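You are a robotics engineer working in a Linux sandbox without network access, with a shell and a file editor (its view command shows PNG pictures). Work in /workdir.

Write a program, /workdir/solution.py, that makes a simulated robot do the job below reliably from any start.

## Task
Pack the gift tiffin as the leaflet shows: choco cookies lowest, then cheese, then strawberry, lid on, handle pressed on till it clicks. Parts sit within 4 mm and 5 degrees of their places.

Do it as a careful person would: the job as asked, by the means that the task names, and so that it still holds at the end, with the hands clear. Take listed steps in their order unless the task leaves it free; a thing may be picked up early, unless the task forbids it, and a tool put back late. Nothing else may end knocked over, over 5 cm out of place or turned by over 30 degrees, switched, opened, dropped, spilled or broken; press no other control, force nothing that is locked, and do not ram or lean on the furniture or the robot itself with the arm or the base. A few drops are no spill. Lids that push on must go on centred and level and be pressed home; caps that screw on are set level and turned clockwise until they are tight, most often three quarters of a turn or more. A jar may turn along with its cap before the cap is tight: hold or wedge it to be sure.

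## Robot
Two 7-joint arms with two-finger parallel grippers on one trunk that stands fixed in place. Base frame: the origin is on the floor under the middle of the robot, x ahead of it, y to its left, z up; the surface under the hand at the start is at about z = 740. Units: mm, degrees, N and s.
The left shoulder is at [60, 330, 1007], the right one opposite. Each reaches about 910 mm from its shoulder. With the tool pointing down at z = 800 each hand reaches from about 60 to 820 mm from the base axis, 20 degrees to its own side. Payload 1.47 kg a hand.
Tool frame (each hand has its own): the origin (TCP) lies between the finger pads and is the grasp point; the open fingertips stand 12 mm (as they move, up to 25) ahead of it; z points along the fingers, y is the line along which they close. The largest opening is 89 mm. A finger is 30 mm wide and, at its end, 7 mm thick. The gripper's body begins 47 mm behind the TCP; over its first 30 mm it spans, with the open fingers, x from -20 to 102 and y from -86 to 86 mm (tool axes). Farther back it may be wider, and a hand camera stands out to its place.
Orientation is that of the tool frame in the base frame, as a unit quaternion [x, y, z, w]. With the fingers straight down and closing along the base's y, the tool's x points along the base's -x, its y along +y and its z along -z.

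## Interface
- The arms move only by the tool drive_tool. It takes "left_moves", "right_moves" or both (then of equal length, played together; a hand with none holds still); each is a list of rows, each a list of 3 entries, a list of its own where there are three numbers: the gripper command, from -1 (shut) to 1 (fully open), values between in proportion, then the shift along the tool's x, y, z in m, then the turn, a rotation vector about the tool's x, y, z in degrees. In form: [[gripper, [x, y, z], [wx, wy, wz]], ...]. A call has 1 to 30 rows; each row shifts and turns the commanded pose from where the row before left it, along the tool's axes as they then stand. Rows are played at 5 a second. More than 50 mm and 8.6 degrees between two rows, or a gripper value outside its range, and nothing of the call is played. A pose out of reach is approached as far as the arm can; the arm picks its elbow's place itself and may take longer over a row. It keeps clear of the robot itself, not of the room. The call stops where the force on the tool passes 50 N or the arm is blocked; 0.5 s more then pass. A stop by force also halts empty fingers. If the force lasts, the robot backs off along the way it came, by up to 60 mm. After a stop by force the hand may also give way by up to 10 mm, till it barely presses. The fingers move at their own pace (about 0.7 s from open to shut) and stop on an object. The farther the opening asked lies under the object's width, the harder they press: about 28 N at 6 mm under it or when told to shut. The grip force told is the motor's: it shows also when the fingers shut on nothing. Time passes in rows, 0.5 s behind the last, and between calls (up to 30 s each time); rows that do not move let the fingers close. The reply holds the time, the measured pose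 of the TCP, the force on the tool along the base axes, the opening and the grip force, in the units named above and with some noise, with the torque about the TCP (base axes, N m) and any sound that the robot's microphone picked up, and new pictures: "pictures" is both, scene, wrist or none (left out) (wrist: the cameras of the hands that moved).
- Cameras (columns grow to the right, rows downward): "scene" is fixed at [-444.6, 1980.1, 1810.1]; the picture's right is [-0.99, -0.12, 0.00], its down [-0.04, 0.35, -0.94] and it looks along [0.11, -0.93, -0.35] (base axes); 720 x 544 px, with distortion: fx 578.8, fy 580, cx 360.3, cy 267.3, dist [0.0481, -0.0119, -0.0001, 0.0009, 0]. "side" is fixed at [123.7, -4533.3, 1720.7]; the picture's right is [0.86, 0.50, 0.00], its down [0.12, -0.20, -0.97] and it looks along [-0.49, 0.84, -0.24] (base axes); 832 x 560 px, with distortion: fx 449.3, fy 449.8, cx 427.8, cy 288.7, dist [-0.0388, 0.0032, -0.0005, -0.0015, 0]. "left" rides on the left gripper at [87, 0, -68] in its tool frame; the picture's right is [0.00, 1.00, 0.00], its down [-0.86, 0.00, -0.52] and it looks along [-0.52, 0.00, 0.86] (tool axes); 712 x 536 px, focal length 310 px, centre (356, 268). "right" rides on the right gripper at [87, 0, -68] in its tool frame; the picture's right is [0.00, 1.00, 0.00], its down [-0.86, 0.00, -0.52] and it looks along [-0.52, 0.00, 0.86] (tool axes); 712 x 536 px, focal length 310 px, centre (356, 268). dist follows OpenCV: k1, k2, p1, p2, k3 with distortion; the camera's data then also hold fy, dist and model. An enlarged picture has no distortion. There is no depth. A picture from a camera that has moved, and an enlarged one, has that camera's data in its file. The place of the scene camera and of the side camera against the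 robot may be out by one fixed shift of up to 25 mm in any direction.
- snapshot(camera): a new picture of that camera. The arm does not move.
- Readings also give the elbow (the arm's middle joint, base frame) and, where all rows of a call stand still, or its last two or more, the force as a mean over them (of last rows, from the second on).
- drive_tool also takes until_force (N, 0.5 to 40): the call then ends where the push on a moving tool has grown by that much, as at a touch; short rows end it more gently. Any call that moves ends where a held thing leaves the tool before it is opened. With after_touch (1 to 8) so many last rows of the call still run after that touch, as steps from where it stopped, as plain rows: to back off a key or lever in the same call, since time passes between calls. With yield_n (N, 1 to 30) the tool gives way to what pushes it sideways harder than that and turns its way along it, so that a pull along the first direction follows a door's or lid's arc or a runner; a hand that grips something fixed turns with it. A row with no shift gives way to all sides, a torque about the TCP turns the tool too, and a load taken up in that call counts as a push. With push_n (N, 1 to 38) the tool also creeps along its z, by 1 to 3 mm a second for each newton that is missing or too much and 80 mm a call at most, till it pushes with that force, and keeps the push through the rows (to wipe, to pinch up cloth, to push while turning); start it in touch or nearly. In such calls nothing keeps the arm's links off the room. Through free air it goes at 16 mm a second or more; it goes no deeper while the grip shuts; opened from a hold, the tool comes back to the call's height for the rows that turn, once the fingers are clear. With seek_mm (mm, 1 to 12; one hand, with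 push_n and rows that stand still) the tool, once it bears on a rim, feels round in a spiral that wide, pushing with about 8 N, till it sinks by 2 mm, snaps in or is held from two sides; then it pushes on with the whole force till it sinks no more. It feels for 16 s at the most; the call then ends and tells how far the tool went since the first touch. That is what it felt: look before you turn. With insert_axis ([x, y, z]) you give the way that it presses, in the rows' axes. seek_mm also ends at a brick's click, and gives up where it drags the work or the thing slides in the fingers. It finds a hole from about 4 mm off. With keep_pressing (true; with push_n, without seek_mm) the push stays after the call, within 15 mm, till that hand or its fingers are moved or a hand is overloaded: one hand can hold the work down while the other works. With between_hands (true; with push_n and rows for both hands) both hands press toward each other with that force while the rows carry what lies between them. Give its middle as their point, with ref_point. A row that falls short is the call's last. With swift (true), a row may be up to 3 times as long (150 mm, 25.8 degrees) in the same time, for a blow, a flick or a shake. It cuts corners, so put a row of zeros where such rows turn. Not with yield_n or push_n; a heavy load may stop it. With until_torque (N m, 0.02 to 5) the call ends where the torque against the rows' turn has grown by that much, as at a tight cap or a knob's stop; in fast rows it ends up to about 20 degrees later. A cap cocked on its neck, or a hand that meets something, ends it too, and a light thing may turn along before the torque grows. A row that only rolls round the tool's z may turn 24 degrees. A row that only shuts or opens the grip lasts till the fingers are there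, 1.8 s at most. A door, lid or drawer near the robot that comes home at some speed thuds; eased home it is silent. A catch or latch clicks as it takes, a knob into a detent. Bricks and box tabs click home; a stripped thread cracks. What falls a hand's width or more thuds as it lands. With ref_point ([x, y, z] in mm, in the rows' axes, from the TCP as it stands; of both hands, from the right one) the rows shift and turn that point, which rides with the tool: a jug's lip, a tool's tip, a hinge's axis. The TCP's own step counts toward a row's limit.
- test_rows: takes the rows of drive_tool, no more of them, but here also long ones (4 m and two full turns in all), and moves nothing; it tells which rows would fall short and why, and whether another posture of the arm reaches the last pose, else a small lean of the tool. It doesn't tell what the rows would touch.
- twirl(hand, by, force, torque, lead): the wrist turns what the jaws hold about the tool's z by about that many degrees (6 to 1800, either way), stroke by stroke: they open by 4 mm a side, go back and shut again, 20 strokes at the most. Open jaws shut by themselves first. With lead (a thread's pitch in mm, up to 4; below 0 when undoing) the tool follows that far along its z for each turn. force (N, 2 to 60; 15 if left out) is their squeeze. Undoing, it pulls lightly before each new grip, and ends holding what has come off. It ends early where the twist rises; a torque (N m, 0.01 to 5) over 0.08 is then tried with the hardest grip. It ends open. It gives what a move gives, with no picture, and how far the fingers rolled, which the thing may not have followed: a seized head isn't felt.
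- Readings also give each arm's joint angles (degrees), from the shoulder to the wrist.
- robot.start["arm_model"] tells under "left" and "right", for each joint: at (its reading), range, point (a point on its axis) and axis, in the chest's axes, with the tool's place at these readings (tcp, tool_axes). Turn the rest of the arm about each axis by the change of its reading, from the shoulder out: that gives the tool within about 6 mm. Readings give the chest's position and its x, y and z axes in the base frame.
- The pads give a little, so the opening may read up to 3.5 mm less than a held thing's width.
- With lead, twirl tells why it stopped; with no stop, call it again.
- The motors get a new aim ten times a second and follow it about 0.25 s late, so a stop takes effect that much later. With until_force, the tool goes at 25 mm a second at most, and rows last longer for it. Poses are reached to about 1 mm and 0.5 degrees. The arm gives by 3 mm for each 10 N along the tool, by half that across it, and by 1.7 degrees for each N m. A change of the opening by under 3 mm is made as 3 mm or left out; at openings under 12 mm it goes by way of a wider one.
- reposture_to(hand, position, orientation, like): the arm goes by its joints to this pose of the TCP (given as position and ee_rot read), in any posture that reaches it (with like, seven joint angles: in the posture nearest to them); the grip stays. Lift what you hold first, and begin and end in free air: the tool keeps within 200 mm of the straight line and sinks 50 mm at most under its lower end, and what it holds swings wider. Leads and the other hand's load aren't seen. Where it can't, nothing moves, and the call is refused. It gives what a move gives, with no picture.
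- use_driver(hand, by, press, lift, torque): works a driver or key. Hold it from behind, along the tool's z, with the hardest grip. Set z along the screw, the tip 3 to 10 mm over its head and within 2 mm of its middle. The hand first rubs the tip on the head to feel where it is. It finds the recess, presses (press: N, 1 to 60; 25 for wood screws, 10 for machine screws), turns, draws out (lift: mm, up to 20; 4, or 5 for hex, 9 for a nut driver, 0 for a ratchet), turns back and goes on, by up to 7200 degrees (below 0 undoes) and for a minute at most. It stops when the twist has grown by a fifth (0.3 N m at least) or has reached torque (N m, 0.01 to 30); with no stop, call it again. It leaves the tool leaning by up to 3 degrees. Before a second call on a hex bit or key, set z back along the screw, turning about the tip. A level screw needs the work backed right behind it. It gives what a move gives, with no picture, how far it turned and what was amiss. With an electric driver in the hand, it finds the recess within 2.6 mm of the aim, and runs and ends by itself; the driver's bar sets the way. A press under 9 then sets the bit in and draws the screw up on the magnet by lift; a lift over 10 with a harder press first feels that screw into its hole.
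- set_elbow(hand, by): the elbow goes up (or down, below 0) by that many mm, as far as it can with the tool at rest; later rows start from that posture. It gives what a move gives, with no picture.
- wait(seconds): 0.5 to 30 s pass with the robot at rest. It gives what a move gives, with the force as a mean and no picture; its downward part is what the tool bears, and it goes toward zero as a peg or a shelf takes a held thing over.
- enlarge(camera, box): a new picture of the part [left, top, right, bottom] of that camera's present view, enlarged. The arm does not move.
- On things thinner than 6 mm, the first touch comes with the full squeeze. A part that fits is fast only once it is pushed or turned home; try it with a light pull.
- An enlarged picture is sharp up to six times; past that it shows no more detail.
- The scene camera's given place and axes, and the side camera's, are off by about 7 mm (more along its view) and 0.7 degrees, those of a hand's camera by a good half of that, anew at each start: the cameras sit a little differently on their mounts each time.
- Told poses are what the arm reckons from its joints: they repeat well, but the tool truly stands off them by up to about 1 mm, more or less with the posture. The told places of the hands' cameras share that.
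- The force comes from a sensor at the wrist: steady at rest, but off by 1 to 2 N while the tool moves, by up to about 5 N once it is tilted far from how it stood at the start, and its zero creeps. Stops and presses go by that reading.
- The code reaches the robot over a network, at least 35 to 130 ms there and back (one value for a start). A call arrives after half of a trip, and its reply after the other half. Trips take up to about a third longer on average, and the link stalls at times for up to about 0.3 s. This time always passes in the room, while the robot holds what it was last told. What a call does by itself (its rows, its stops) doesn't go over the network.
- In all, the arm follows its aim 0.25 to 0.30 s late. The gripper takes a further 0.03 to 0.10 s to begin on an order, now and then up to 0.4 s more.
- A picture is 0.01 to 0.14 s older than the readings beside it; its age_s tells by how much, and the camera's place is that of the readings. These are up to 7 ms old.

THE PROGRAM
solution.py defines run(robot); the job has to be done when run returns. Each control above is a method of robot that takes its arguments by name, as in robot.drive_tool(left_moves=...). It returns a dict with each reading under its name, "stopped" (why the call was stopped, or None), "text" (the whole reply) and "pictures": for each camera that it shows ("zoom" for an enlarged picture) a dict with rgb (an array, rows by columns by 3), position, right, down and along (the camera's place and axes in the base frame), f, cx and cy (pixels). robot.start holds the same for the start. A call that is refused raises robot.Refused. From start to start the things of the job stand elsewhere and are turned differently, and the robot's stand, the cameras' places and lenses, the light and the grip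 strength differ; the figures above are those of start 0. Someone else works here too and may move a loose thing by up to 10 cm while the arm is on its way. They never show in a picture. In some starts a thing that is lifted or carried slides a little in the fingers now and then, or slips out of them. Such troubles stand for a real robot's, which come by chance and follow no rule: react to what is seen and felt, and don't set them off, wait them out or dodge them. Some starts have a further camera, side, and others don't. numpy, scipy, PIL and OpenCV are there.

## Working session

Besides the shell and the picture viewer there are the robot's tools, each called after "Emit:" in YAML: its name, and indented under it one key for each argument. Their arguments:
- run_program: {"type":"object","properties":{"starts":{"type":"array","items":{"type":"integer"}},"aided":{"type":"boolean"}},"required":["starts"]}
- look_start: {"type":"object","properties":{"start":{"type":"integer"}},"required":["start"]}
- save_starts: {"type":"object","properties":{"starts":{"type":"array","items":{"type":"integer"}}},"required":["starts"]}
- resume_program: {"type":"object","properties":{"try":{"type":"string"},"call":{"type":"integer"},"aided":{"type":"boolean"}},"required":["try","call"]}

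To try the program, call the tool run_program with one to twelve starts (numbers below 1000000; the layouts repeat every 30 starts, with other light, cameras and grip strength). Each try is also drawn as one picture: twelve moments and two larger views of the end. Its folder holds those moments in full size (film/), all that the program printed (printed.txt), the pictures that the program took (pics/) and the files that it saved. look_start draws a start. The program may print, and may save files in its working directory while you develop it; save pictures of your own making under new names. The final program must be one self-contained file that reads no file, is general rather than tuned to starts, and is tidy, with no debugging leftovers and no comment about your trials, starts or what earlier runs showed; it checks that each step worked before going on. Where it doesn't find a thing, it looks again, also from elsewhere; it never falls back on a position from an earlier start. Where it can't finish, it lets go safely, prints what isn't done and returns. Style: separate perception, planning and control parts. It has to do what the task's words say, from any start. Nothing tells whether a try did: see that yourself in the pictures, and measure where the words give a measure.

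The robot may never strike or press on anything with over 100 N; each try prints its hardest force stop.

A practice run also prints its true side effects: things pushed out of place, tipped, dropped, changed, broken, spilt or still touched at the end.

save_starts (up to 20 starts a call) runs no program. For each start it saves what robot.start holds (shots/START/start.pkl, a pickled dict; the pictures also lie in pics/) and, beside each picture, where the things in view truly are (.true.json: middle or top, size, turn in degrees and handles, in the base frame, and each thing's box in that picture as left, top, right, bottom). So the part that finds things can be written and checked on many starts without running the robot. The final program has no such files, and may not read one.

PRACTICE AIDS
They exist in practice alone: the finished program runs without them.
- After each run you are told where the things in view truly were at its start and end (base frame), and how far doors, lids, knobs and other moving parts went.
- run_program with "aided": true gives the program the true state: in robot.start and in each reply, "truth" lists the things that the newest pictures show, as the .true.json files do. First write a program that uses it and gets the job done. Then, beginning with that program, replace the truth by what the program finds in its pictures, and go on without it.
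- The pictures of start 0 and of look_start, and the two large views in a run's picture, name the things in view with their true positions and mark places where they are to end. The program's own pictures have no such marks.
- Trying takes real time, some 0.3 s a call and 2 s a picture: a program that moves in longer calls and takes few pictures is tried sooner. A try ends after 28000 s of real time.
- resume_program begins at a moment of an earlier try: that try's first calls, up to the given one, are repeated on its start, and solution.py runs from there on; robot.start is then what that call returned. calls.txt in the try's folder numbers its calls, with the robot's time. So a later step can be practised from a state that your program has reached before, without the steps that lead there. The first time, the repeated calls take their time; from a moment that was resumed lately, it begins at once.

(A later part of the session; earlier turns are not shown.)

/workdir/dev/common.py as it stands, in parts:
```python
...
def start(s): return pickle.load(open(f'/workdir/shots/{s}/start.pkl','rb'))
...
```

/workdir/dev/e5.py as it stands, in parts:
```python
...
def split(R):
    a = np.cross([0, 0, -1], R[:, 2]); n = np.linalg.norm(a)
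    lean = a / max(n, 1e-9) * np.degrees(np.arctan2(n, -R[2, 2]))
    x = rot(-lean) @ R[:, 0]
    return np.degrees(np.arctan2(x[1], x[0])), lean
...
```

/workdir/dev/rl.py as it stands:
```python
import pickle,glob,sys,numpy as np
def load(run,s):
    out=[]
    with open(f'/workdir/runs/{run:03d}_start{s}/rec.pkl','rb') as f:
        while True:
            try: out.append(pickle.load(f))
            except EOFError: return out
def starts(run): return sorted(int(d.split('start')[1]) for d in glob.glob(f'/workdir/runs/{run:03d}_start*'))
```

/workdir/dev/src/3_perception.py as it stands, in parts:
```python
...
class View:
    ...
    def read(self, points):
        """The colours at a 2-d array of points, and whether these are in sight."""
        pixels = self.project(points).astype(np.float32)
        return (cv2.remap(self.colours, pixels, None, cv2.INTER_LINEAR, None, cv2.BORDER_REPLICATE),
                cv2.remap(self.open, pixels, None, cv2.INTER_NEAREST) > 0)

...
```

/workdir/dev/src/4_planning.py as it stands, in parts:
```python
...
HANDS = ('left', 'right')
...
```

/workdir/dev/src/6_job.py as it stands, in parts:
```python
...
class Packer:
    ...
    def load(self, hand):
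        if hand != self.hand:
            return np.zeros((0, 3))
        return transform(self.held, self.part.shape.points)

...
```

```bash
cd /workdir/dev; cat src/6_job.py
```

```text
# ======================================================================================
# The job
# ======================================================================================

STEPS_PER_PART = 45
REPEATS = 6
AIM_SHIFTS = [(0, 0), (0, 0), (2.5, 0), (-2.5, 0), (0, 2.5), (0, -2.5)]    # after so many misses


class Packer:
    def __init__(self, robot):
        self.rig, self.scene = Rig(robot), Scene()
        self.hand = self.part = self.held = None    # who holds what, and its pose in the tool

    # ---- Getting about and looking ----------------------------------------------------

    def load(self, hand):
        if hand != self.hand:
            return np.zeros((0, 3))
        return transform(self.held, self.part.shape.points)

    def route(self, hand, goal):
        return plan_route(hand, self.rig.aim[hand], goal, self.load(hand), self.scene)

    def travel(self, hand, goal):
        """Takes a hand to a pose in free air, after the other hand has made way."""
        idle = other_hand(hand)
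        if distance(self.rig.aim[idle], PARKED[idle]) > 20:
            self.rig.glide({idle: self.route(idle, PARKED[idle])})
        self.rig.glide({hand: self.route(hand, goal)}, 30 if hand == self.hand else 45)
        self.rig.raise_elbow(hand)

    def hover(self, hand, pose):
        return drawn_in(hand, at_height(pose, travel_height(pose, self.load(hand))))

    def look(self, hand, at=None):
        view = self.rig.look(hand, at)
        if hand == self.hand:
            view.hide(transform(view.tool, self.load(hand)))
        return view

    def look_from_side(self, points):
        """The right hand's view of points at the carrier."""
        rig, carrier = self.rig, self.scene.carrier
        if distance(rig.aim['right'], watch_post(carrier)) > 20:
            rig.glide({'right': self.route('right', watch_post(carrier))}, 45)
        view = rig.look('right', np.vstack([points, carrier.points]))
        view.hide_boxes(rig.pose('left'), [*finger_boxes(rig.opening('left')), *BODY_BOXES])
        anchor(view, carrier)
        return view

    def survey(self):
        """Calibrates the hand cameras and finds all things."""
        rig, scene, pictures = self.rig, self.scene, []
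        rig.glide({hand: [at_height(pose, max(1080, pose[2, 3]))] for hand, pose in rig.aim.items()})
        for poses in SURVEY:
            rig.glide({hand: [pose] for hand, pose in poses.items()})
            pictures += [(rig.picture(hand), hand) for hand in HANDS]
        rig.mounts, spots = calibrate([rig.view(*shot) for shot in pictures])
        for hand in HANDS:
            rig.casts[hand] = colour_cast([rig.view(*shot) for shot in pictures if shot[1] == hand])
        views = [rig.view(*shot) for shot in pictures]
        scene.leaflet = find_leaflet(spots)
        missing = [thing for thing in scene.on_table if not scene.locate(thing, views, anywhere=True)]
        for thing in missing:
            if thing is not scene.rest:
                self.hunt(thing)
        scene.table = np.percentile(scene.obstacles()[:, :2], (0, 100), axis=0)

    def hunt(self, thing):
        """Looks for a thing from above its last place, then from all over the table."""
        places = LOOKOUTS if thing.pose is None else [thing.place[:2], *LOOKOUTS]
        for x, y in places:
            hand, views = 'left' if y > -60 else 'right', []
            for side in (-70, 70):
                self.travel(hand, lookout(hand, (x, y + side)))
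                views.append(self.look(hand))
            self.scene.refresh(views, but=thing)
            if self.scene.locate(thing, views, anywhere=True):
                return
        raise Trouble(f'the {thing.name} could not be found')

    def sight_carrier(self):
        """Measures the carrier from above, also if it has been moved."""
        hand, carrier = self.hand or 'left', self.scene.carrier
        for _ in range(4):
            before = carrier.pose
            view = self.look_down(hand)
            if not self.scene.follow(carrier, [view]):
                self.hunt(carrier)
            elif distance(before, carrier.pose) < 10:
                carrier.pose = measure_rods(carrier.shape, view, carrier.pose).pose
                carrier.sure = True
                return
        raise Trouble('the carrier could not be measured')

    def look_down(self, hand):
        carrier, roll = self.scene.carrier, np.clip(wrist_roll(hand, self.rig.aim[hand]), -130, 130)
        yaw = heading(carrier.place - SHOULDERS[hand]) + roll
        goal = viewpoint(hand, yaw, carrier, self.load(hand))
        if distance(goal, self.rig.aim[hand]) > 25:
            self.travel(hand, goal)
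        return self.look(hand, carrier.points)

    # ---- Taking a part ----------------------------------------------------------------

    def holds(self, hand, shape):
        least, most = grip_for(shape).width
        return least < self.rig.opening(hand) < most

    def check_load(self, further_views=()):
        """Measures how the part sits in the fingers, and gives the view of what lies beyond it."""
        if not self.holds(self.hand, self.part.shape):
            raise Trouble(f'the {self.part.name} left the fingers')
        view = self.rig.look(self.hand)
        fit = measure_held(self.part.shape, [view, *further_views], self.held)
        if fit.score < 0.8:
            raise Trouble(f'the {self.part.name} did not show in the fingers')
        self.held = fit.pose
        view.hide(transform(view.tool, self.load(self.hand)))
        return view

    def pick(self, hand, part, for_handover=False):
        """Takes a part up, unless it turns out to have been moved, so that plans must change."""
        rig, scene, grip = self.rig, self.scene, grip_for(part.shape)
        grasp = choose_grasp(hand, part, scene, for_handover)
        rig.asked[hand] = FULL_OPENING
        self.travel(hand, self.hover(hand, grasp))
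        views, before = [self.look(hand)], part.pose
        scene.refresh(views, but=part)
        part.sure = scene.follow(part, views)
        planned, grasp = grasp, choose_grasp(hand, part, scene, for_handover)
        if not part.sure or grasp is None or distance(part.pose, before) > 15:
            return
        if distance(grasp, planned) > 15 or np.linalg.norm(turn_of(inverse(grasp) @ planned)) > 5:
            self.travel(hand, self.hover(hand, grasp))
        relation = inverse(part.pose) @ grasp
        rig.asked[hand], part.sure = grip.ready, False
        if rig.feel(hand, grasp @ shift(z=-75), grasp @ shift(z=-45), step=10):
            raise Trouble(f'something was in the way of the {part.name}')
        if not scene.follow(part, [self.look(hand)]) or distance(part.pose @ relation, grasp) > 6:
            raise Trouble(f'the {part.name} had moved')
        grasp = part.pose @ relation
        if rig.feel(hand, grasp @ shift(z=-35), grasp, force=4, step=3):
            raise Trouble(f'the fingers did not get down around the {part.name}')
        rig.grip(hand, grip.hold)
        if not self.holds(hand, part.shape):
            raise Trouble(f'the fingers missed the {part.name}')
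        self.hand, self.part, self.held = hand, part, inverse(relation)
        scene.on_table.remove(part)
        part.pressed = False
        rig.glide({hand: [shift(z=LIFT) @ grasp]}, 12)
        scene.refresh([self.check_load()])

    def note_released(self, tool):
        self.part.pose, self.part.sure = tool @ self.held, False
        self.scene.on_table.append(self.part)
        self.hand = None

    def let_go(self, opening):
        """Opens the fingers and draws them off the part. In a tin they have barely room for it."""
        hand, rig, shape = self.hand, self.rig, self.part.shape
        width, down = rig.opening(hand), rig.aim[hand]
        for more in (0, 0.7, -0.3, 1.4, 2.1):
            rig.grip(hand, opening + more)
            if rig.opening(hand) > width + 1:
                caught = rig.feel(hand, down @ shift(z=-20), force=6)
                if not caught and opening < width + 5:
                    caught = came_along(shape, rig.look(hand), self.held, down @ self.held)
                if not caught:
                    self.note_released(down)
                    rig.feel(hand, down @ shift(z=-40), force=6)
                    return
                rig.feel(hand, down, step=2)
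            rig.grip(hand, grip_for(shape).hold)
        raise Trouble(f'the fingers did not get free of the {self.part.name}')

    def lay_down(self, taker):
        """Sets the held part on a free spot of the table."""
        hand, rig = self.hand, self.rig
        for _ in range(3):
            pose = choose_laydown(hand, self.part, self.held, self.scene, taker)
            if distance(shift(z=LIFT) @ pose, rig.aim[hand]) < 10:
                break
            self.travel(hand, shift(z=LIFT) @ pose)
            self.scene.refresh([self.check_load()])
        if rig.feel(hand, shift(z=LIFT) @ pose, shift(z=8) @ pose, step=10):
            raise Trouble(f'the spot for the {self.part.name} was not free')
        rig.feel(hand, shift(z=-3) @ pose, force=2.5, step=1)
        self.let_go(grip_for(self.part.shape).ready)

    def hand_over(self):
        """Passes the handle from the right hand to the left, which then holds it upright."""
        rig, grip = self.rig, grip_for(HANDLE)
        rig.asked['left'] = 38
        self.travel('right', plan_handover(self.held)[0])
        standoff = plan_handover(self.held)[1] @ shift(z=-70)
        rig.glide({'left': [shift(y=120) @ standoff, standoff]})
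        self.check_load()
        giver, taker = plan_handover(self.held)
        rig.glide({'right': [giver], 'left': [taker @ shift(z=-50)]})
        if rig.feel('left', taker, step=4):
            raise Trouble('the left hand did not get around the handle')
        rig.grip('left', grip.hold)
        if not self.holds('left', HANDLE):
            raise Trouble('the left hand missed the handle')
        self.hand, self.held = 'left', inverse(rig.pose('left')) @ rig.pose('right') @ self.held
        self.held[1, 3] = 0
        rig.grip('right', grip.release)
        rig.glide({'right': [giver @ shift(z=-90)]}, 15)
        rig.glide({'right': [shift(y=-120) @ rig.aim['right'], PARKED['right']]})
        rig.glide({'left': [HANDOVER @ hand_pose((0, 0, 20), 0)]}, 20)

    def fetch(self, part):
        """Picks a part with a hand that can bring it further, else with any that can take it."""
        scene = self.scene
        if not scene.carrier.sure and part.apart_from(scene.carrier) > 95:
            self.sight_carrier()
        lying = part.shape is HANDLE and tilt_of(part.pose) > 45
        if lying and choose_grasp('right', part, scene, True) is not None:
            self.pick('right', part, True)
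            return
        options = {hand: choose_grasp(hand, part, scene) for hand in HANDS}
        holds = {hand: inverse(grasp) @ part.pose for hand, grasp in options.items() if grasp is not None}
        if not holds:
            part.sure = False
            raise Trouble(f'no hand could get at the {part.name}')
        self.pick(min(holds, key=lambda hand: choose_seating(hand, part, holds[hand], scene) is None), part)

    def bring_further(self):
        if choose_seating(self.hand, self.part, self.held, self.scene) is not None:
            self.seat()
        elif self.part.shape is not HANDLE or abs(self.held[2, 1]) < 0.7:
            self.lay_down('left')
        elif self.hand == 'right' and suits_handover(self.held):
            self.hand_over()
        else:
            self.lay_down('right')

    # ---- Seating a part ---------------------------------------------------------------

    def line_up(self):
        """Brings the held part right above its seat, and gives the hand's pose at the seat."""
        hand, part, rig, scene = self.hand, self.part, self.rig, self.scene
        carrier, is_handle = scene.carrier, part.shape is HANDLE
        for _ in range(6):
            if not carrier.sure:
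                self.sight_carrier()
            pose = choose_seating(hand, part, self.held, scene)
            if pose is None:
                raise Trouble(f'the {part.name} could not be seated as held')
            above = at_height(pose, TABLE + ROD_TOP + 15 - (self.load(hand) @ pose[2, :3]).min())
            if is_handle:
                above = broadside(above, scene)
            if distance(above, rig.aim[hand]) > 30:
                self.travel(hand, self.hover(hand, above))
            rig.glide({hand: [above]}, 10)
            side_views = [self.look_from_side(transform(above, self.load(hand)))] if is_handle else []
            fit = fit_shape(carrier.shape, [self.check_load(side_views)], carrier.pose)
            carrier.sure = fit.in_sight < 0.15 or (fit.main > 0.4 and distance(fit.pose, carrier.pose) < 4)
            goal = nearest_turned(seatings(part, self.held, scene), pose)
            if carrier.sure and distance(goal, pose) < 4 and tilt_of(inverse(goal) @ pose) < 3:
                return goal
        raise Trouble('the carrier could not be lined up with')

    def lower(self, pose, stages, slack, force=4):
        """Goes down to a seat in stages of (height above it, step); it must be met within slack."""
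        hand, rig, trim = self.hand, self.rig, np.zeros(2)
        rig.glide({hand: [at_height(pose, rig.aim[hand][2, 3] - 3)]}, 5)
        self.scene.carrier.sure = False
        for height, step in stages:
            if rig.feel(hand, shift(*trim, height) @ pose, force=force, step=step):
                break
            trim = np.clip(trim + (pose - rig.pose(hand))[:2, 3], -1.2, 1.2)
        else:
            raise Trouble(f'the {self.part.name} met no seat')
        gap = rig.pose(hand)[2, 3] - pose[2, 3]
        if slack < gap < 15 and self.part.shape is not HANDLE:
            before = self.held
            self.check_load()
            gap -= (self.held - before)[2, 3]
        if gap > slack:
            self.part.misses += 1
            raise Trouble(f'the {self.part.name} stopped {gap:.0f} mm above the seat')

    def seat_lid(self, pose):
        self.lower(pose, [(22, 5), (10, 3), (-6, 1)], LID_PLUG + 2)
        with suppress(Trouble):    # lifting it again would take the tin along
            self.rig.press(self.hand, 39)
            self.part.pressed = True

    def seat_handle(self, pose):
        rig = self.rig
        rig.clicks = 0
        try:
            self.lower(pose, [(SOCKET_DEPTH + 7, 2), (SOCKET_DEPTH + 2, 2), (-6, 1)], 7, 7)
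            rig.press(self.hand, 18)
            if distance(rig.pose(self.hand), pose) > 7:
                raise Trouble('the handle missed the rods')
        except Trouble:
            if not rig.clicks:
                raise
        self.part.pressed = rig.clicks > 0

    def seat(self):
        part = self.part
        pose = shift(*AIM_SHIFTS[part.misses % len(AIM_SHIFTS)]) @ self.line_up()
        if part.shape is TIN:
            tips = TABLE + ROD_TOP - self.scene.seat_of(part)[2, 3] - EAR_TOP
            self.lower(pose, [(tips + 22, 5), (tips + 12, 3), (tips - 2, 1.5), (8, 5), (-6, 1)], 7)
        elif part.shape is LID:
            self.seat_lid(pose)
        elif part.shape is HANDLE:
            self.seat_handle(pose)
        else:
            self.lower(pose, [(34, 5), (22, 4), (8, 4), (-7, 0.8)], 5)
        self.let_go(grip_for(part.shape).release)

    def touch_top(self, part):
        """Sets the shut fingers of the left hand on the top of a part in the carrier."""
        rig, top = self.rig, choose_touch(part, self.scene)
        rig.asked['left'], part.sure = 0, False
        self.travel('left', at_height(top, TABLE + ROD_TOP + 100))
        if (rig.feel('left', shift(z=8) @ top)
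                or not rig.feel('left', shift(z=-7) @ top, force=2.5, step=0.6)):
            raise Trouble(f'the fingers missed the top of the {part.name}')

    def push_home(self, part):
        """Pushes on the lid or the handle from above, harder than a grip on it could."""
        rig = self.rig
        self.touch_top(part)
        rig.press('left', 43)
        rig.glide({'left': [shift(z=30) @ rig.aim['left']]}, 5)
        part.pressed = part.shape is LID or rig.clicks > 0
        if not part.pressed:
            raise Trouble('the handle did not click')

    def nudge(self, part):
        """Drags cookies to the middle of their tin with a light touch."""
        rig, way = self.rig, (self.scene.seat_of(part) - part.pose)[:2, 3]
        self.touch_top(part)
        touch = rig.aim['left']
        rig.glide({'left': [shift(z=-2) @ touch, shift(*way, -2) @ touch, shift(*way, 3) @ touch]}, 1)
        rig.glide({'left': [self.hover('left', rig.aim['left'])]}, 10)

    # ---- Checking and carrying on -----------------------------------------------------

    def find(self, part):
        """Sees where a part has got to: first at its seat if it was near it, then elsewhere."""
        scene = self.scene
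        if part.apart_from(scene.carrier) < 30:
            part.sure = (scene.locate_in_seat(part, self.look_down('left'))
                         or scene.locate_in_seat(part, self.look('left')))
        if not part.sure:
            self.hunt(part)
            part.sure = True

    def recover(self, part):
        """Draws the hands up out of the work after a mishap."""
        rig, release = self.rig, grip_for(part.shape).release
        rig.act('wait', seconds=0.5)
        if self.hand and not self.holds(self.hand, part.shape):
            self.note_released(rig.pose(self.hand))
        for hand in HANDS:
            if hand != self.hand and rig.asked[hand] < release:
                rig.grip(hand, release)
            clear = self.hover(hand, rig.aim[hand])
            if clear[2, 3] > rig.aim[hand][2, 3] + 5:
                rig.glide({hand: [clear]}, 10)

    def advance(self, part):
        """Takes the next step with a part; tells whether it was seen to be home."""
        scene = self.scene
        if self.hand:
            self.bring_further()
        elif not part.sure:
            self.find(part)
        elif part.shape in (LID, HANDLE) and not part.pressed and is_seated(part, scene, 8):
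            self.push_home(part)
        elif is_seated(part, scene, 12 if part.shape is HANDLE and part.pressed else 3.8):
            scene.note_packed(part)
        elif part in scene.cookies and is_seated(part, scene, 20):
            self.nudge(part)
        else:
            self.fetch(part)
        return part not in scene.on_table and not self.hand

    def install(self, part):
        """Works on a part, step by step, till it is seen in its seat."""
        mishaps, upset = [], False
        for _ in range(STEPS_PER_PART):
            try:
                if upset:
                    self.recover(part)
                    upset = False
                if self.advance(part):
                    return
            except Trouble as trouble:
                upset = True
                mishaps.append(str(trouble))
                if mishaps.count(str(trouble)) > REPEATS:
                    raise
        raise Trouble(f'the {part.name} could not be put in place')

    def stand_clear(self):
        """Sets down what is still held and takes both hands out of the way."""
        if self.part:
            with suppress(Trouble):
                self.recover(self.part)
        for _ in range(REPEATS):
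            with suppress(Trouble):
                if self.hand:
                    self.lay_down(self.hand)
        for hand in ('right', 'left'):
            with suppress(Trouble):
                self.rig.glide({hand: self.route(hand, PARKED[hand])})

    def pack(self):
        scene, packed = self.scene, 0
        try:
            self.survey()
            scene.tins.sort(key=scene.carrier.apart_from)    # so that none is carried over another
            for part in scene.packing_order():
                self.install(part)
                packed += 1
            print('The tiffin is packed and its handle has clicked.')
        except Trouble as trouble:
            left_over = ', '.join(part.name for part in scene.packing_order()[packed:])
            print(f'Not packed: {left_over}. Stopped as {trouble}.')
        self.stand_clear()


def run(robot):
    Packer(robot).pack()
```

```bash
cd /workdir/dev; cat rec.py; cat kin.py; cat tk.py; cat lg.sh; cat ev.py; cat ed.py; cat lib.py; ls; ls ../ ; ls ../runs 2>/dev/null | tail
```

```text
# ---- practice recorder (development builds only) ----
import pickle as _pickle, time as _time, traceback as _tb, sys as _sys
np.set_printoptions(suppress=True, precision=1, linewidth=200)
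_log = open('log.txt', 'w', buffering=1)
def _p(*a): print(*a, file=_log)
class _Rec:
    n = 0; truth = None; rig = None
    def __init__(s, r):
        s.r, s.start, s.Refused = r, r.start, r.Refused
        s.f = open('rec.pkl', 'wb'); _pickle.dump(('start', {}, r.start), s.f)
    def __getattr__(s, name):
        def call(**k):
            _Rec.n += 1
            try: rep = getattr(s.r, name)(**k)
            except s.Refused as e:
                _pickle.dump((name, k, 'REFUSED ' + str(e)), s.f); _p('!', _Rec.n, name, 'REFUSED', e); raise
            _pickle.dump((name, k, rep), s.f); s.f.flush()
            if rep.get('truth'): _Rec.truth = rep['truth'] + [t for t in _Rec.truth or [] if t['name'] not in [u['name'] for u in rep['truth']]]
            if 'left_position' in rep:
                heard = [l for l in rep['text'].splitlines() if l.startswith('heard')]
                st = rep['stopped'] or ''; st = 'TOUCH' if 'as was asked' in st else 'LEFT-TOOL' if 'left the tool' in st else st[:120]
                for h in HANDS:
                    if h + '_moves' in k or k.get('hand') == h or (name == 'wait' and h == 'left'):
                        e = inverse(_Rec.rig.aim[h]) @ make_pose(rep[h + '_position'], Rotation.from_quat(rep[h + '_ee_rot']).as_rotvec(degrees=True))
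                        _p('!' if heard or st not in ('', 'TOUCH') else '+' if st or name != 'drive_tool' else '.', '%d t%.0f %s %s n%d' % (_Rec.n, rep['time'], name[:5], h[0], len(k.get(h + '_moves', []))), np.array(rep[h + '_position']), 'e', rep[h + '_position'] - _Rec.rig.aim[h][:3, 3], '%.1f' % np.linalg.norm(turn_of(e)), 'F', np.array(rep[h + '_wrist_force']), 'w', rep[h + '_grip_width'], rep[h + '_gripper_force'], st, *heard, '| q', np.round(rep[h + '_joint angles']).astype(int), 'el', round(rep[h + '_elbow'][2]))
            return rep
        return call
_ri = Rig.__init__
def _init(self, r): _ri(self, r); _Rec.rig = self
Rig.__init__ = _init
_N = {FRAME: 'frame', TIN: 'enamel tin', LIDDED_STACK: 'frame', **dict.fromkeys(STACKS, 'frame'), LID: 'lid', HANDLE: 'carrying', REST: 'rest', **{v: k for k, v in COOKIES.items()}}
def _terr(S, pose):
    ts = [t for t in _Rec.truth or [] if _N.get(S, '?') in t['name']]
    if not ts: return ''
    c = transform(pose, np.array([0, 0, {HANDLE: -24.5, FRAME: 80.5, TIN: 22.5, LIDDED_STACK: 80.5, **dict.fromkeys(STACKS, 80.5), LID: 16.5}.get(S, 14)]))
    t = min(ts, key=lambda t: np.linalg.norm(c - t['centre']))
    dy = (heading(pose[:3, 0]) - t['yaw'] + 90) % 180 - 90 if S in (TIN, LIDDED_STACK, *STACKS, FRAME, HANDLE, REST) else 0
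    return 'ERR %s yaw %.1f tilt %.1f/%d' % (c - t['centre'], dy, tilt_of(pose), t['tilt'])
def _draw(view, shape, pose, name):
    im = view.rgb.copy()
    p, a, o, t, seen, g = trace_edges(view, placed(pose, shape.outline), 1.2)
    for u, tt, ss in zip(view.project(p), t, seen & ~shape.hidden_from(transform(inverse(pose), view.eye))):
        if ss: cv2.circle(im, tuple((u * 16).astype(int)), 18, (255, 0, 0) if tt > 0.5 else (0, 0, 255), -1, cv2.LINE_AA, 4)
    cv2.imwrite(f'o{_Rec.n:03d}_{name}.jpg', im[..., ::-1])
_fs = lambda f: '%.2f %.2f vis %.2f hue %.2f' % (f.main, f.details, f.in_sight, f.hue_error)
_fit = fit_shape
def fit_shape(shape, views, guess, *a, **k):
    f = _fit(shape, views, guess, *a, **k); who = _sys._getframe(1).f_code.co_name
    if who not in ('best_fit', '<genexpr>', '<listcomp>', 'fit_level', 'refresh', 'trim_mount', 'measure_held'):
        _p('+', _Rec.n, 'fit', who, _N.get(shape), _fs(f), 'moved', (f.pose - guess)[:3, 3], _terr(FRAME if who == 'measure_rods' else shape, f.pose)); _draw(views[0], shape, f.pose, who)
    return f
_bf = best_fit
def best_fit(shape, views, guesses, *a, **k):
    f = _bf(shape, views, guesses, *a, **k); who = _sys._getframe(1).f_code.co_name
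    if who not in ('measure_held', 'fit_level', 'fit_lying', 'fit_leaning'):
        _p('+', _Rec.n, 'best', who, _N.get(shape), _fs(f), 'moved', (f.pose - guesses[0])[:3, 3], 'tilt %.1f' % tilt_of(f.pose), _terr(shape, f.pose)); _draw(views[0], shape, f.pose, who)
    return f
_mh = measure_held
def measure_held(shape, views, expected, *a, **k):
    f = _mh(shape, views, expected, *a, **k); dl = shift(z=-14) @ f.pose @ inverse(expected) @ shift(z=14); P = views[0].tool @ f.pose
    _p('!' if np.abs(dl[:3, 3]).max() > 2.5 or np.abs(turn_of(dl)).max() > 3.5 or f.score < 1.2 else '+', _Rec.n, 'held', _N[shape], _fs(f), 'slid', dl[:3, 3], turn_of(dl), _terr(shape, P))
    for i, v in enumerate(views): _draw(v, shape, P, 'held%d' % i)
    return f
_ca = came_along
def came_along(shape, view, held, left_at):
    r = _ca(shape, view, held, left_at)
    _p('!' if r else '+', _Rec.n, 'came_along', r, *[_fs(_fit(shape, [view], pose, (1, 1, 1, 0, 0, 0), reach=2)) for pose in (view.tool @ held, left_at)]); return r
_loc = Scene.locate
def _locate(self, thing, views, *a, **k):
    b = thing.pose; r = _loc(self, thing, views, *a, **k)
    _p('!' if (b is not None or not r) and (r or _sys._getframe(1).f_code.co_name not in ('hunt', 'refresh')) else '.', _Rec.n, 'locate', thing.name, r, _sys._getframe(1).f_code.co_name, *([thing.place, 'moved %.0f' % distance(b, thing.pose) if b is not None else '', _terr(thing.shape, thing.pose)] if r else []))
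    if b is not None: _draw(views[0], thing.shape, thing.pose, 'locate')
    return r
Scene.locate = _locate
def _wrap(n):
    f = getattr(Packer, n)
    def g(self, *a, **k):
        _p('>' if n in ('pick', 'seat', 'hand_over', 'recover') else '!', _Rec.n, n, *[x.name if isinstance(x, Thing) else x for x in a if isinstance(x, (str, Thing, bool))])
        return f(self, *a, **k)
    setattr(Packer, n, g)
for _n in ('pick', 'hunt', 'lay_down', 'hand_over', 'seat', 'recover', 'nudge', 'set_upright', 'push_home'):
    if hasattr(Packer, _n): _wrap(_n)
def _ti(self, *a): _p('!', _Rec.n, 'TROUBLE', *a); Exception.__init__(self, *a)
Trouble.__init__ = _ti
_run = run
def run(robot):
    t = _time.process_time()
    try: _run(_Rec(robot))
    except Exception: _p('!', _tb.format_exc()); print(_tb.format_exc().splitlines()[-1][-90:])
    _pickle.dump({h: inverse(CAMERA_IN_TOOL) @ m for h, m in _Rec.rig.mounts.items()}, open('mounts.pkl', 'wb'))
    print('cpu', round(_time.process_time() - t))
import numpy as np
from scipy.spatial.transform import Rotation as Rot
def skew(a): return np.array([[0,-a[2],a[1]],[a[2],0,-a[0]],[-a[1],a[0],0.0]])
class Kin:
    def __init__(s, start, hand):
        m=start['arm_model'][hand]; C=np.array(start['chest axes']).T; o=np.array(start['chest position'])
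        s.q0=np.radians(m['at']); s.lo,s.hi=np.radians(m['range']).T
        s.pt=np.array(m['point'])@C.T+o; a=np.array(m['axis'])@C.T; s.ax=a/np.linalg.norm(a,axis=1)[:,None]
        s.tcp=C@m['tcp']+o; s.R0=Rot.from_matrix(C@np.array(m['tool_axes']).T).as_matrix()
        s.K=[skew(a) for a in s.ax]; s.K2=[k@k for k in s.K]
    def fk(s,q):
        R=np.eye(3); t=np.zeros(3); P=np.zeros((7,3)); A=np.zeros((7,3))
        for i,d in enumerate(q-s.q0):
            P[i]=R@s.pt[i]+t; A[i]=R@s.ax[i]
            R=R@(np.eye(3)+np.sin(d)*s.K[i]+(1-np.cos(d))*s.K2[i]); t=P[i]-R@s.pt[i]
        return R@s.tcp+t,R@s.R0,P,A
    def ik(s,p,R,q,n=60,lift=0.0):
        q=q.copy()
        for it in range(n):
            pp,RR,P,A=s.fk(q)
            e=np.r_[(p-pp)/300,Rot.from_matrix(R@RR.T).as_rotvec()]
            J=np.vstack([np.cross(A,pp-P).T/300,A.T])
            Jp=J.T@np.linalg.inv(J@J.T+1e-4*np.eye(6))
            dq=Jp@e
            if lift and it<n-10:
                g=np.zeros(7); g[:3]=np.cross(A[:3],P[3]-P[:3])[:,2]/300
                dq+=lift*(g-Jp@(J@g))
            elif np.abs(e).max()<1e-4: break
            q=np.clip(q+dq*min(1,0.3/max(1e-9,np.abs(dq).max())),s.lo,s.hi)
        return q,np.abs(e).max()
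from lib import *
S=start(0); K={h:Kin(S,h) for h in HANDS}
def go(h,poses):
    k=K[h]; q=k.q0.copy(); p,R,_,_=k.fk(q); cur=np.eye(4); cur[:3,:3]=R; cur[:3,3]=p
    roll=np.degrees(q[6])*(1 if h=='left' else -1)
    for g in poses:
        tr,roll=track(h,cur,g,roll,30); worst=0
        for t in tr: q,e=k.ik(t[:3,3],t[:3,:3],q); worst=max(worst,e)
        cur=g
    q2,e2=k.ik(g[:3,3],g[:3,:3],q,lift=.3)
    return np.degrees(q).round(),round(worst,3),k.fk(q)[2][3].round(),np.degrees(q2).round()
#!/bin/bash
# lg.sh RUN START [classes] [from] [to]
for d in /workdir/runs/$(printf %03d $1)_start$2; do echo "== $(basename $d)"; awk -v c="${3:-!}" -v a=${4:-0} -v b=${5:-99999} 'index(c,$1)&&length($1)==1&&$2+0>=a&&$2+0<=b' $d/log.txt | sed 's/| q.*//; s/  */ /g; s/\[ /[/g; s/ \]/]/g' | cut -c1-200; done
"""Judges the end state of aided runs from the last recorded truth."""
from rl import *
import re
np.set_printoptions(precision=1)
for run in map(int,sys.argv[1:]):
  for s in starts(run):
    d=f'/workdir/runs/{run:03d}_start{s}'; L=open(d+'/log.txt').read()
    tr=re.findall(r'! (\d+) TROUBLE (.*)',L); t=re.findall(r' t(\d+) ',L)[-1]
    print(run,s,t+'s',open(d+'/printed.txt').read().replace('\n',' ').replace('The tiffin is packed and its handle has clicked.','OK'),'|',*[n+':'+('SLIP' if 'left the tool' in m else m[:45])+';' for n,m in tr],*re.findall(r'! \d+ (push_home \w+|nudge|lay_down)',L))
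def sub(f,a,b):
    f='/workdir/dev/'+({'1':'src/1_geometry.py','2':'src/2_shapes.py','3':'src/3_perception.py','4':'src/4_planning.py','5':'src/5_control.py','6':'src/6_job.py'}.get(f,f))
    s=open(f).read(); assert s.count(a)==1,(f,a,s.count(a)); open(f,'w').write(s.replace(a,b))
def between(f,a,b,new):
    f='/workdir/dev/'+({'1':'src/1_geometry.py','2':'src/2_shapes.py','3':'src/3_perception.py','4':'src/4_planning.py','5':'src/5_control.py','6':'src/6_job.py'}.get(f,f))
    s=open(f).read(); assert s.count(a)==1,(f,a,s.count(a)); i=s.index(a); j=s.index(b,i+1) if b else len(s); open(f,'w').write(s[:i]+new+s[j:])
import glob
exec(''.join(open(f).read() for f in sorted(glob.glob('/workdir/dev/src/[0-9]_*.py'))))
from common import *
from rl import *
from kin import Kin
def mounts(run,s): return {h:CAMERA_IN_TOOL@m for h,m in pickle.load(open(f'/workdir/runs/{run:03d}_start{s}/mounts.pkl','rb')).items()}
a.png
b.png
base.py
bc.py
bh.py
bhue.py
bs.py
bs2.py
build.sh
c.png
cache_30.pkl
cache_31.pkl
cache_32.pkl
cache_33.pkl
cache_34.pkl
cache_35.pkl
cache_36.pkl
cache_37.pkl
cache_38.pkl
cache_39.pkl
cache_40.pkl
cache_41.pkl
cal1.pkl
cal1.py
cal2.py
colours.py
common.py
dims.py
dr.py
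drops.py
e.py
e1.py
e2.py
e3.py
e4.py
e5.py
ed.py
edge.py
ev.py
exp_drop.py
geo.py
handles.png
held.pkl
hue.py
inj1.py
kin.py
lay.py
lg.sh
lib.py
log.txt
mont.py
o1
o1.txt
o2
o2.txt
out
rec.py
rel.py
replay.py
res.py
rl.py
side.pkl
src
src_v1
src_v2
src_v3
t1.py
t45.py
tile.py
tk.py
tl.py
tp.py
tpad.py
tz.py
x1.py
dev
pics
runs
shots
solution.py
start0
020_start54
020_start55
020_start75
020_start76
020_start77
020_start78
020_start79
020_start80
020_start81
020_start82
```

```bash
cd /workdir/dev; ./lg.sh 20 51 '!>+.' | cut -c1-260 | grep -n "" | sed -n '1,10p'; ./lg.sh 20 51 '!>+.' | wc -l; ./lg.sh 20 51 '!>' | cut -c1-200 | head -80
```

```text
1:== 020_start51
2:. 1 t1 drive l n3 [440.8 141. 1080.1] e [0.4 -0.4 0.1] 0.0 F [-0.1 0.1 -0.2] w 88.7 0.1 
3:. 1 t1 drive r n3 [409.9 -215.8 1080.5] e [0.3 -0.6 0.5] 0.0 F [0.2 0.1 0.1] w 88.7 0.1 
4:. 2 t5 drive l n14 [430.9 449.9 1100.6] e [0.9 -0.1 0.6] 0.1 F [-0.1 0. 0.1] w 88.7 0.0 
5:. 2 t5 drive r n14 [429.6 -59.9 1100.3] e [-0.4 0.1 0.3] 0.3 F [0. 0. 0.] w 88.7 0.0 
6:. 5 t8 drive l n15 [540.1 449.6 1100.9] e [0.1 -0.4 0.9] 0.2 F [-0.1 0.2 0.3] w 88.7 0.0 
7:. 5 t8 drive r n15 [539.8 -49.9 1100.2] e [-0.2 0.1 0.2] 0.2 F [-1.1 0.3 0.4] w 88.7 0.1 
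8:. 8 t12 drive l n14 [430.1 399.8 1100.4] e [0.1 -0.2 0.4] 0.4 F [0.2 0. 0.] w 88.7 0.0 
9:. 8 t12 drive r n14 [429.9 -169.6 1100.1] e [-0.1 0.4 0.1] 0.2 F [0.2 0. -0.2] w 88.7 0.0 
10:. 11 t15 drive l n14 [480.4 380.3 1070.6] e [0.4 0.3 0.6] 0.2 F [-0.5 0.2 0.] w 88.7 0.1 
137
== 020_start51
> 19 pick left tin
> 27 seat
! 30 held enamel tin 0.83 0.94 vis 0.65 hue 0.02 slid [-1.6 -0. 3.6] [-0.1 -0.2 1.2] ERR [-1. 0.7 -0.] yaw -0.1 tilt 0.5/1
> 42 pick left choco cookies
! 47 locate choco cookies True follow [681.2 -113.4 740.] moved 65 ERR [-0.8 0.6 -0.] yaw 0.0 tilt 0.0/0
! 47 TROUBLE the choco cookies had moved
> 47 recover choco cookies
! 49 hunt choco cookies
! 54 locate choco cookies True hunt [682.5 -114. 740.] moved 1 ERR [0.5 0. -0.] yaw 0.0 tilt 0.0/0
> 54 pick right choco cookies
! 62 lay_down left
! 63 TROUBLE an arm fell short of its goal
> 63 recover choco cookies
! 64 lay_down left
! 65 TROUBLE an arm fell short of its goal
> 65 recover choco cookies
! 66 lay_down left
! 67 TROUBLE an arm fell short of its goal
> 67 recover choco cookies
! 68 lay_down left
! 69 TROUBLE an arm fell short of its goal
> 69 recover choco cookies
! 70 lay_down left
! 71 TROUBLE an arm fell short of its goal
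> 71 recover choco cookies
! 72 lay_down left
! 73 TROUBLE an arm fell short of its goal
> 73 recover choco cookies
! 74 lay_down left
! 75 TROUBLE an arm fell short of its goal
> 75 recover choco cookies
! 76 lay_down right
! 77 TROUBLE an arm fell short of its goal
! 77 lay_down right
! 78 TROUBLE an arm fell short of its goal
! 78 lay_down right
! 79 TROUBLE an arm fell short of its goal
! 79 lay_down right
! 80 TROUBLE an arm fell short of its goal
! 80 lay_down right
! 81 TROUBLE an arm fell short of its goal
! 81 lay_down right
! 82 TROUBLE an arm fell short of its goal
! 83 TROUBLE an arm fell short of its goal
```

```bash
cd /workdir/dev; grep -E " (drive|set_e) r " ../runs/020_start51/log.txt | sed 's/  */ /g; s/\[ /[/g; s/F \[.*| q/q/' | cut -c1-170 | head -32; python - <<'E'
from lib import *
S=start(0)
for h in HANDS:
    m=S['arm_model'][h]
    print(h, m['range']); print(np.round(m['point'])); print(np.round(m['axis'],2))
r=load(20,51)
print(r[63][2]['text'][:1500])
E
```

```text
. 1 t1 drive r n3 [409.9 -215.8 1080.5] e [0.3 -0.6 0.5] 0.0 q [79 -34 -44 118 -23 88 -139] el 1271
. 2 t5 drive r n14 [429.6 -59.9 1100.3] e [-0.4 0.1 0.3] 0.3 q [72 -4 -34 99 -3 85 -62] el 1302
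. 5 t8 drive r n15 [539.8 -49.9 1100.2] e [-0.2 0.1 0.2] 0.2 q [63 -3 -27 107 -22 54 46] el 1302
. 8 t12 drive r n14 [429.9 -169.6 1100.1] e [-0.1 0.4 0.1] 0.2 q [58 -17 -29 110 -8 85 121] el 1301
. 11 t15 drive r n14 [480.1 -229.9 1070.1] e [0.1 0.1 0.1] 0.2 q [79 -36 -64 118 -4 70 18] el 1258
. 14 t17 drive r n6 [400.2 -149.8 1079.9] e [0.2 0.2 -0.1] 0.0 q [73 -24 -36 116 -14 83 41] el 1292
. 17 t40 drive r n15 [399.6 -539.7 1079.2] e [-0.4 0.3 -0.8] 0.2 q [64 -40 -89 95 2 103 72] el 1231
. 51 t117 drive r n19 [642.2 -192. 1046.5] e [-0.7 0.4 -0.7] 0.4 q [114 -19 -94 112 -33 39 22] el 1282
. 53 t119 drive r n5 [645.5 -59.5 1045.7] e [-0. 0.4 -1.5] 0.3 q [145 -27 -109 100 -41 43 26] el 1260
. 55 t124 drive r n20 [681.7 -113.9 983.5] e [-0.8 0.1 -1.5] 0.2 q [170 -60 -106 52 -57 98 -130] el 1143
. 57 t132 drive r n20 [682. -113.8 813. ] e [0.3 0.1 -0.6] 0.2 q [163 -69 -111 70 -63 79 -124] el 1094
. 59 t136 drive r n18 [682.2 -112.9 767.7] e [0.3 0.7 -0.9] 0.2 q [163 -73 -114 71 -65 75 -123] el 1074
. 60 t138 drive r n4 [682.2 -112.9 768. ] e [0.3 0.7 -0.6] 0.2 q [163 -73 -114 71 -65 75 -123] el 1074
. 61 t140 drive r n8 [682. -113.2 837.6] e [0.1 0.4 -1. ] 0.2 q [163 -68 -110 69 -62 81 -124] el 1102
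. 63 t145 drive r n30 [508.4 80.4 952. ] e [88.1 -100. 113.3] 0.3 q [175 -64 -90 77 -65 95 24] el 1133
. 65 t147 drive r n11 [502.9 84.8 952.9] e [82.6 -95.6 114.2] 0.9 q [175 -66 -87 79 -67 96 26] el 1127
. 67 t149 drive r n11 [497.9 88.6 951.7] e [77.6 -91.8 113. ] 0.9 q [175 -61 -94 80 -61 91 25] el 1148
. 69 t151 drive r n12 [496.5 89.2 952.9] e [76.2 -91.2 114.2] 0.9 q [175 -62 -92 80 -63 93 26] el 1142
. 71 t153 drive r n10 [495.4 90.1 952.6] e [75.1 -90.3 113.9] 0.9 q [176 -62 -92 80 -63 93 26] el 1142
. 73 t155 drive r n10 [494.4 90.9 952.4] e [74.1 -89.5 113.7] 0.9 q [176 -62 -92 80 -63 93 26] el 1142
. 75 t157 drive r n10 [494.4 91. 952.5] e [74.1 -89.4 113.8] 0.9 q [176 -62 -92 80 -63 93 26] el 1142
. 77 t159 drive r n10 [492.4 92.2 952. ] e [72.1 -88.2 113.3] 1.3 q [175 -62 -91 80 -63 92 26] el 1142
. 78 t160 drive r n11 [492.4 92.9 952.8] e [72.1 -87.5 114.1] 1.3 q [175 -62 -91 80 -63 92 26] el 1142
. 79 t161 drive r n10 [491.5 92.9 952.5] e [71.2 -87.5 113.8] 1.3 q [175 -62 -91 80 -62 92 26] el 1142
. 80 t162 drive r n10 [490.2 93.9 952.4] e [69.9 -86.5 113.7] 1.3 q [175 -62 -91 80 -62 92 27] el 1142
. 81 t162 drive r n10 [489.1 94.9 952.5] e [68.8 -85.5 113.8] 1.3 q [176 -62 -91 80 -62 92 27] el 1142
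. 82 t163 drive r n10 [489.2 94.9 952.5] e [68.9 -85.5 113.8] 1.3 q [175 -62 -91 80 -62 92 27] el 1142
. 83 t164 drive r n24 [489.1 94.2 958. ] e [89.1 634.2 -122. ] 142.8 q [175 -63 -90 80 -64 94 27] el 1140
left [[-175.0, 175.0], [-116.0, 118.0], [-175.0, 175.0], [-3.0, 181.0], [-175.0, 175.0], [-95.0, 178.0], [-175.0, 175.0]]
[[ 60. 330.   0.]
 [ 60. 330.   0.]
 [ 46. 403. 284.]
 [ 91. 377. 292.]
 [380. 186. 234.]
 [380. 186. 234.]
 [441. 141. 137.]]
[[ 0.    0.   -1.  ]
 [ 0.98  0.19  0.  ]
 [ 0.05 -0.25 -0.97]
 [ 0.51  0.84 -0.19]
 [-0.75  0.55  0.37]
 [ 0.59  0.81 -0.  ]
 [ 0.    0.    1.  ]]
right [[-175.0, 175.0], [-116.0, 118.0], [-175.0, 175.0], [-3.0, 181.0], [-175.0, 175.0], [-95.0, 178.0], [-175.0, 175.0]]
[[  60. -330.    0.]
 [  60. -330.    0.]
 [ -11. -477.  243.]
 [  37. -468.  263.]
 [ 366. -346.  274.]
 [ 366. -346.  274.]
 [ 435. -314.  177.]]
[[ 0.    0.    1.  ]
 [-0.9   0.44  0.  ]
 [-0.24 -0.5   0.83]
 [-0.33  0.85  0.42]
 [ 0.89  0.43 -0.17]
 [-0.43  0.9  -0.  ]
 [ 0.    0.   -1.  ]]
time: 145.4
left_position: [379.0, 560.2, 1099.8]
left_ee_rot: [0.954, 0.3, 0.001, 0.001]
left_wrist_force: [0.1, -0.1, 0.0]
left_moment: [0.0, 0.01, 0.0]
left_grip_width: 69.8
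left_gripper_force: 0.1
left_joint angles: [-22.3, -16.6, -11.3, 111.9, -3.1, 84.3, 2.1]
left_elbow: [23.9, 326.0, 1302.2]
right_position: [508.4, 80.4, 952.0]
right_ee_rot: [0.906, 0.424, 0.0, -0.002]
right_wrist_force: [0.4, 0.5, 0.0]
right_moment: [-0.08, 0.06, 0.0]
right_grip_width: 53.6
right_gripper_force: 7.1
right_joint angles: [175.4, -64.5, -89.9, 77.4, -65.0, 95.3, 23.9]
right_elbow: [328.1, -298.8, 1133.0]
right hand out of reach, approached as far as the arm can: row 22 (row 22: joint 1 at its end (1 is at the shoulder); short by 16.0 mm and 0.0 degrees)
right joints allow a turn about the tool's z of: [150.0, -200.0]
chest position: [-0.1, 0.2, 1006.9]
chest axes: [[1.0, 0.0, 0.0], [0.0, 1.0, 0.0], [0.0, 0.0, 1.0]]
```

```bash
cd /workdir/dev; python - <<'E'
import glob,re,numpy as np
np.set_printoptions(linewidth=200)
for d in sorted(glob.glob('../runs/01[6-9]*')+glob.glob('../runs/020*')):
    try: L=open(d+'/log.txt').read().splitlines()
    except: continue
    out=[]
    for h in 'lr':
        Q=np.array([list(map(int,re.search(r'\| q \[(.*?)\]',l).group(1).split())) for l in L if re.search(r' (drive|set_e) %s '%h,l) and '| q' in l][6:])
        if len(Q)==0: continue
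        out.append('%s q1 %d..%d q3 %d..%d q5 %d..%d q6 %d..%d'%(h,Q[:,0].min(),Q[:,0].max(),Q[:,2].min(),Q[:,2].max(),Q[:,4].min(),Q[:,4].max(),Q[:,5].min(),Q[:,5].max()))
    print(d[8:],*out,sum('set_e' in l for l in L))
E
```

```text
016_start45 l q1 -57..38 q3 -12..54 q5 -30..52 q6 26..88 r q1 8..175 q3 -155..-11 q5 -78..68 q6 29..124 8
016_start51 l q1 -24..55 q3 -42..29 q5 -21..62 q6 29..86 r q1 -9..69 q3 -106..-4 q5 -32..42 q6 26..123 1
017_start45 l q1 -56..40 q3 3..66 q5 -31..50 q6 26..88 r q1 7..156 q3 -126..-16 q5 -51..52 q6 30..123 1
017_start55 l q1 -18..37 q3 -24..16 q5 -11..17 q6 25..85 r q1 4..172 q3 -132..-12 q5 -50..40 q6 32..121 1
017_start56 l q1 -24..48 q3 -20..28 q5 -18..59 q6 26..87 r q1 44..75 q3 -104..-42 q5 -5..45 q6 38..105 0
017_start57 l q1 -31..39 q3 -17..46 q5 -29..57 q6 25..85 r q1 -4..65 q3 -93..-7 q5 -27..42 q6 23..123 1
017_start58 l q1 -7..64 q3 -47..7 q5 -26..62 q6 22..87 r q1 -9..28 q3 -53..14 q5 -7..43 q6 29..118 0
017_start59 l q1 -21..53 q3 -14..36 q5 -24..63 q6 26..87 r q1 -57..-8 q3 -18..46 q5 -13..54 q6 52..114 0
017_start60 l q1 -40..26 q3 3..34 q5 -3..37 q6 28..84 r q1 65..65 q3 -90..-90 q5 3..3 q6 103..103 0
017_start61 l q1 -35..36 q3 -30..46 q5 -27..57 q6 26..86 r q1 -20..56 q3 -54..23 q5 4..50 q6 22..118 0
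017_start62 l q1 -25..48 q3 -34..40 q5 -27..70 q6 26..86 r q1 -35..29 q3 -37..28 q5 -3..42 q6 26..116 0
017_start63 l q1 -6..54 q3 -28..19 q5 -12..61 q6 26..85 r q1 44..141 q3 -126..-26 q5 -56..71 q6 39..121 2
017_start64 l q1 8..96 q3 -141..3 q5 -20..66 q6 27..87 r q1 -11..36 q3 -59..-11 q5 8..49 q6 42..120 0
017_start66 l q1 -35..44 q3 -24..25 q5 -13..59 q6 25..85 r q1 0..175 q3 -165..-6 q5 -29..65 q6 32..120 10
018_start0 l q1 11..59 q3 -46..14 q5 -20..17 q6 28..88 r q1 31..66 q3 -99..-13 q5 -29..11 q6 36..104 0
018_start1 l q1 -4..35 q3 -27..9 q5 -8..5 q6 29..66 r q1 -9..-9 q3 -47..-47 q5 35..35 q6 117..117 0
018_start2 l q1 -23..36 q3 -18..52 q5 -22..23 q6 32..85 r q1 42..65 q3 -93..-19 q5 -30..6 q6 49..103 0
018_start3 l q1 -17..38 q3 -19..39 q5 -19..23 q6 26..84 r q1 7..64 q3 -89..-11 q5 -32..41 q6 44..123 1
018_start4 l q1 -20..37 q3 -52..14 q5 -16..6 q6 26..73 r q1 4..4 q3 -65..-65 q5 39..39 q6 120..120 0
018_start5 l q1 17..60 q3 -38..2 q5 -34..19 q6 33..82 r q1 -8..-8 q3 -49..-49 q5 35..35 q6 118..118 0
018_start6 l q1 14..56 q3 -30..-7 q5 -20..18 q6 35..68 r q1 -1..-1 q3 -58..-58 q5 38..38 q6 119..119 0
018_start7 l q1 -12..34 q3 -19..25 q5 -6..15 q6 26..85 r q1 -35..25 q3 -17..36 q5 -2..31 q6 63..114 0
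019_start55 l q1 -15..42 q3 -45..11 q5 -38..18 q6 30..87 r q1 25..70 q3 -108..-11 q5 -24..16 q6 41..106 0
019_start60 l q1 -25..46 q3 -27..40 q5 -30..58 q6 26..88 r q1 65..170 q3 -149..-64 q5 -35..64 q6 38..111 1
019_start65 l q1 -17..50 q3 -38..22 q5 -22..60 q6 22..85 r q1 -12..54 q3 -57..11 q5 -10..42 q6 18..119 0
019_start66 l q1 -5..53 q3 -33..14 q5 -12..61 q6 26..85 r q1 1..65 q3 -63..-15 q5 -2..39 q6 33..120 0
019_start67 l q1 -31..45 q3 -15..45 q5 -26..59 q6 26..88 r q1 40..97 q3 -120..-41 q5 -46..53 q6 39..116 1
019_start68 l q1 -31..67 q3 -49..22 q5 -50..68 q6 23..86 r q1 59..149 q3 -122..-33 q5 -54..34 q6 30..103 2
019_start69 l q1 -18..64 q3 -36..27 q5 -12..64 q6 22..86 r q1 4..68 q3 -105..-16 q5 0..39 q6 35..121 0
019_start70 l q1 -61..30 q3 -17..124 q5 -25..58 q6 26..85 r q1 -22..45 q3 -46..17 q5 -8..56 q6 45..117 0
019_start71 l q1 -35..42 q3 -32..37 q5 -22..59 q6 22..86 r q1 -6..66 q3 -65..11 q5 -4..42 q6 27..121 0
019_start72 l q1 -51..27 q3 -18..58 q5 -26..58 q6 23..85 r q1 -7..45 q3 -62..10 q5 -4..41 q6 26..120 0
019_start73 l q1 -70..15 q3 -2..112 q5 -33..61 q6 26..85 r q1 -27..34 q3 -40..28 q5 -14..49 q6 31..116 0
019_start74 l q1 9..73 q3 -45..9 q5 -38..65 q6 23..87 r q1 4..88 q3 -131..-19 q5 -15..67 q6 22..126 0
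020_start45 l q1 -138..37 q3 -8..126 q5 -44..12 q6 27..94 r q1 47..80 q3 -106..-30 q5 -18..34 q6 28..106 0
020_start51 l q1 -22..26 q3 -11..20 q5 -16..1 q6 31..85 r q1 64..176 q3 -114..-87 q5 -67..2 q6 39..103 0
020_start54 l q1 -21..43 q3 -30..20 q5 -17..66 q6 28..86 r q1 40..175 q3 -118..-22 q5 -64..60 q6 26..115 2
020_start55 l q1 -12..54 q3 -38..5 q5 -13..61 q6 25..86 r q1 8..172 q3 -132..-36 q5 -59..42 q6 50..123 1
020_start75 l q1 -124..36 q3 -8..126 q5 -32..51 q6 27..90 r q1 -38..20 q3 -44..34 q5 -20..38 q6 26..117 0
020_start76 l q1 -55..30 q3 -24..61 q5 -40..61 q6 24..85 r q1 -120..43 q3 -43..140 q5 -31..35 q6 36..116 0
020_start77 l q1 -24..49 q3 -23..20 q5 -12..63 q6 26..85 r q1 43..173 q3 -116..-52 q5 -81..28 q6 56..105 2
020_start78 l q1 -17..75 q3 -55..21 q5 -32..68 q6 23..95 r q1 -17..35 q3 -48..4 q5 -1..47 q6 46..117 0
020_start79 l q1 -32..175 q3 -121..6 q5 -68..35 q6 24..105 r q1 -27..29 q3 -29..20 q5 -14..55 q6 40..115 4
020_start80 l q1 -18..55 q3 -42..18 q5 -11..60 q6 27..85 r q1 -29..31 q3 -44..18 q5 -6..52 q6 40..117 0
020_start81 l q1 -30..32 q3 -17..32 q5 -21..58 q6 29..86 r q1 41..70 q3 -106..-11 q5 -17..38 q6 27..106 0
020_start82 l q1 -18..57 q3 -52..61 q5 -40..63 q6 26..91 r q1 7..141 q3 -126..-39 q5 -55..42 q6 25..123 1
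```

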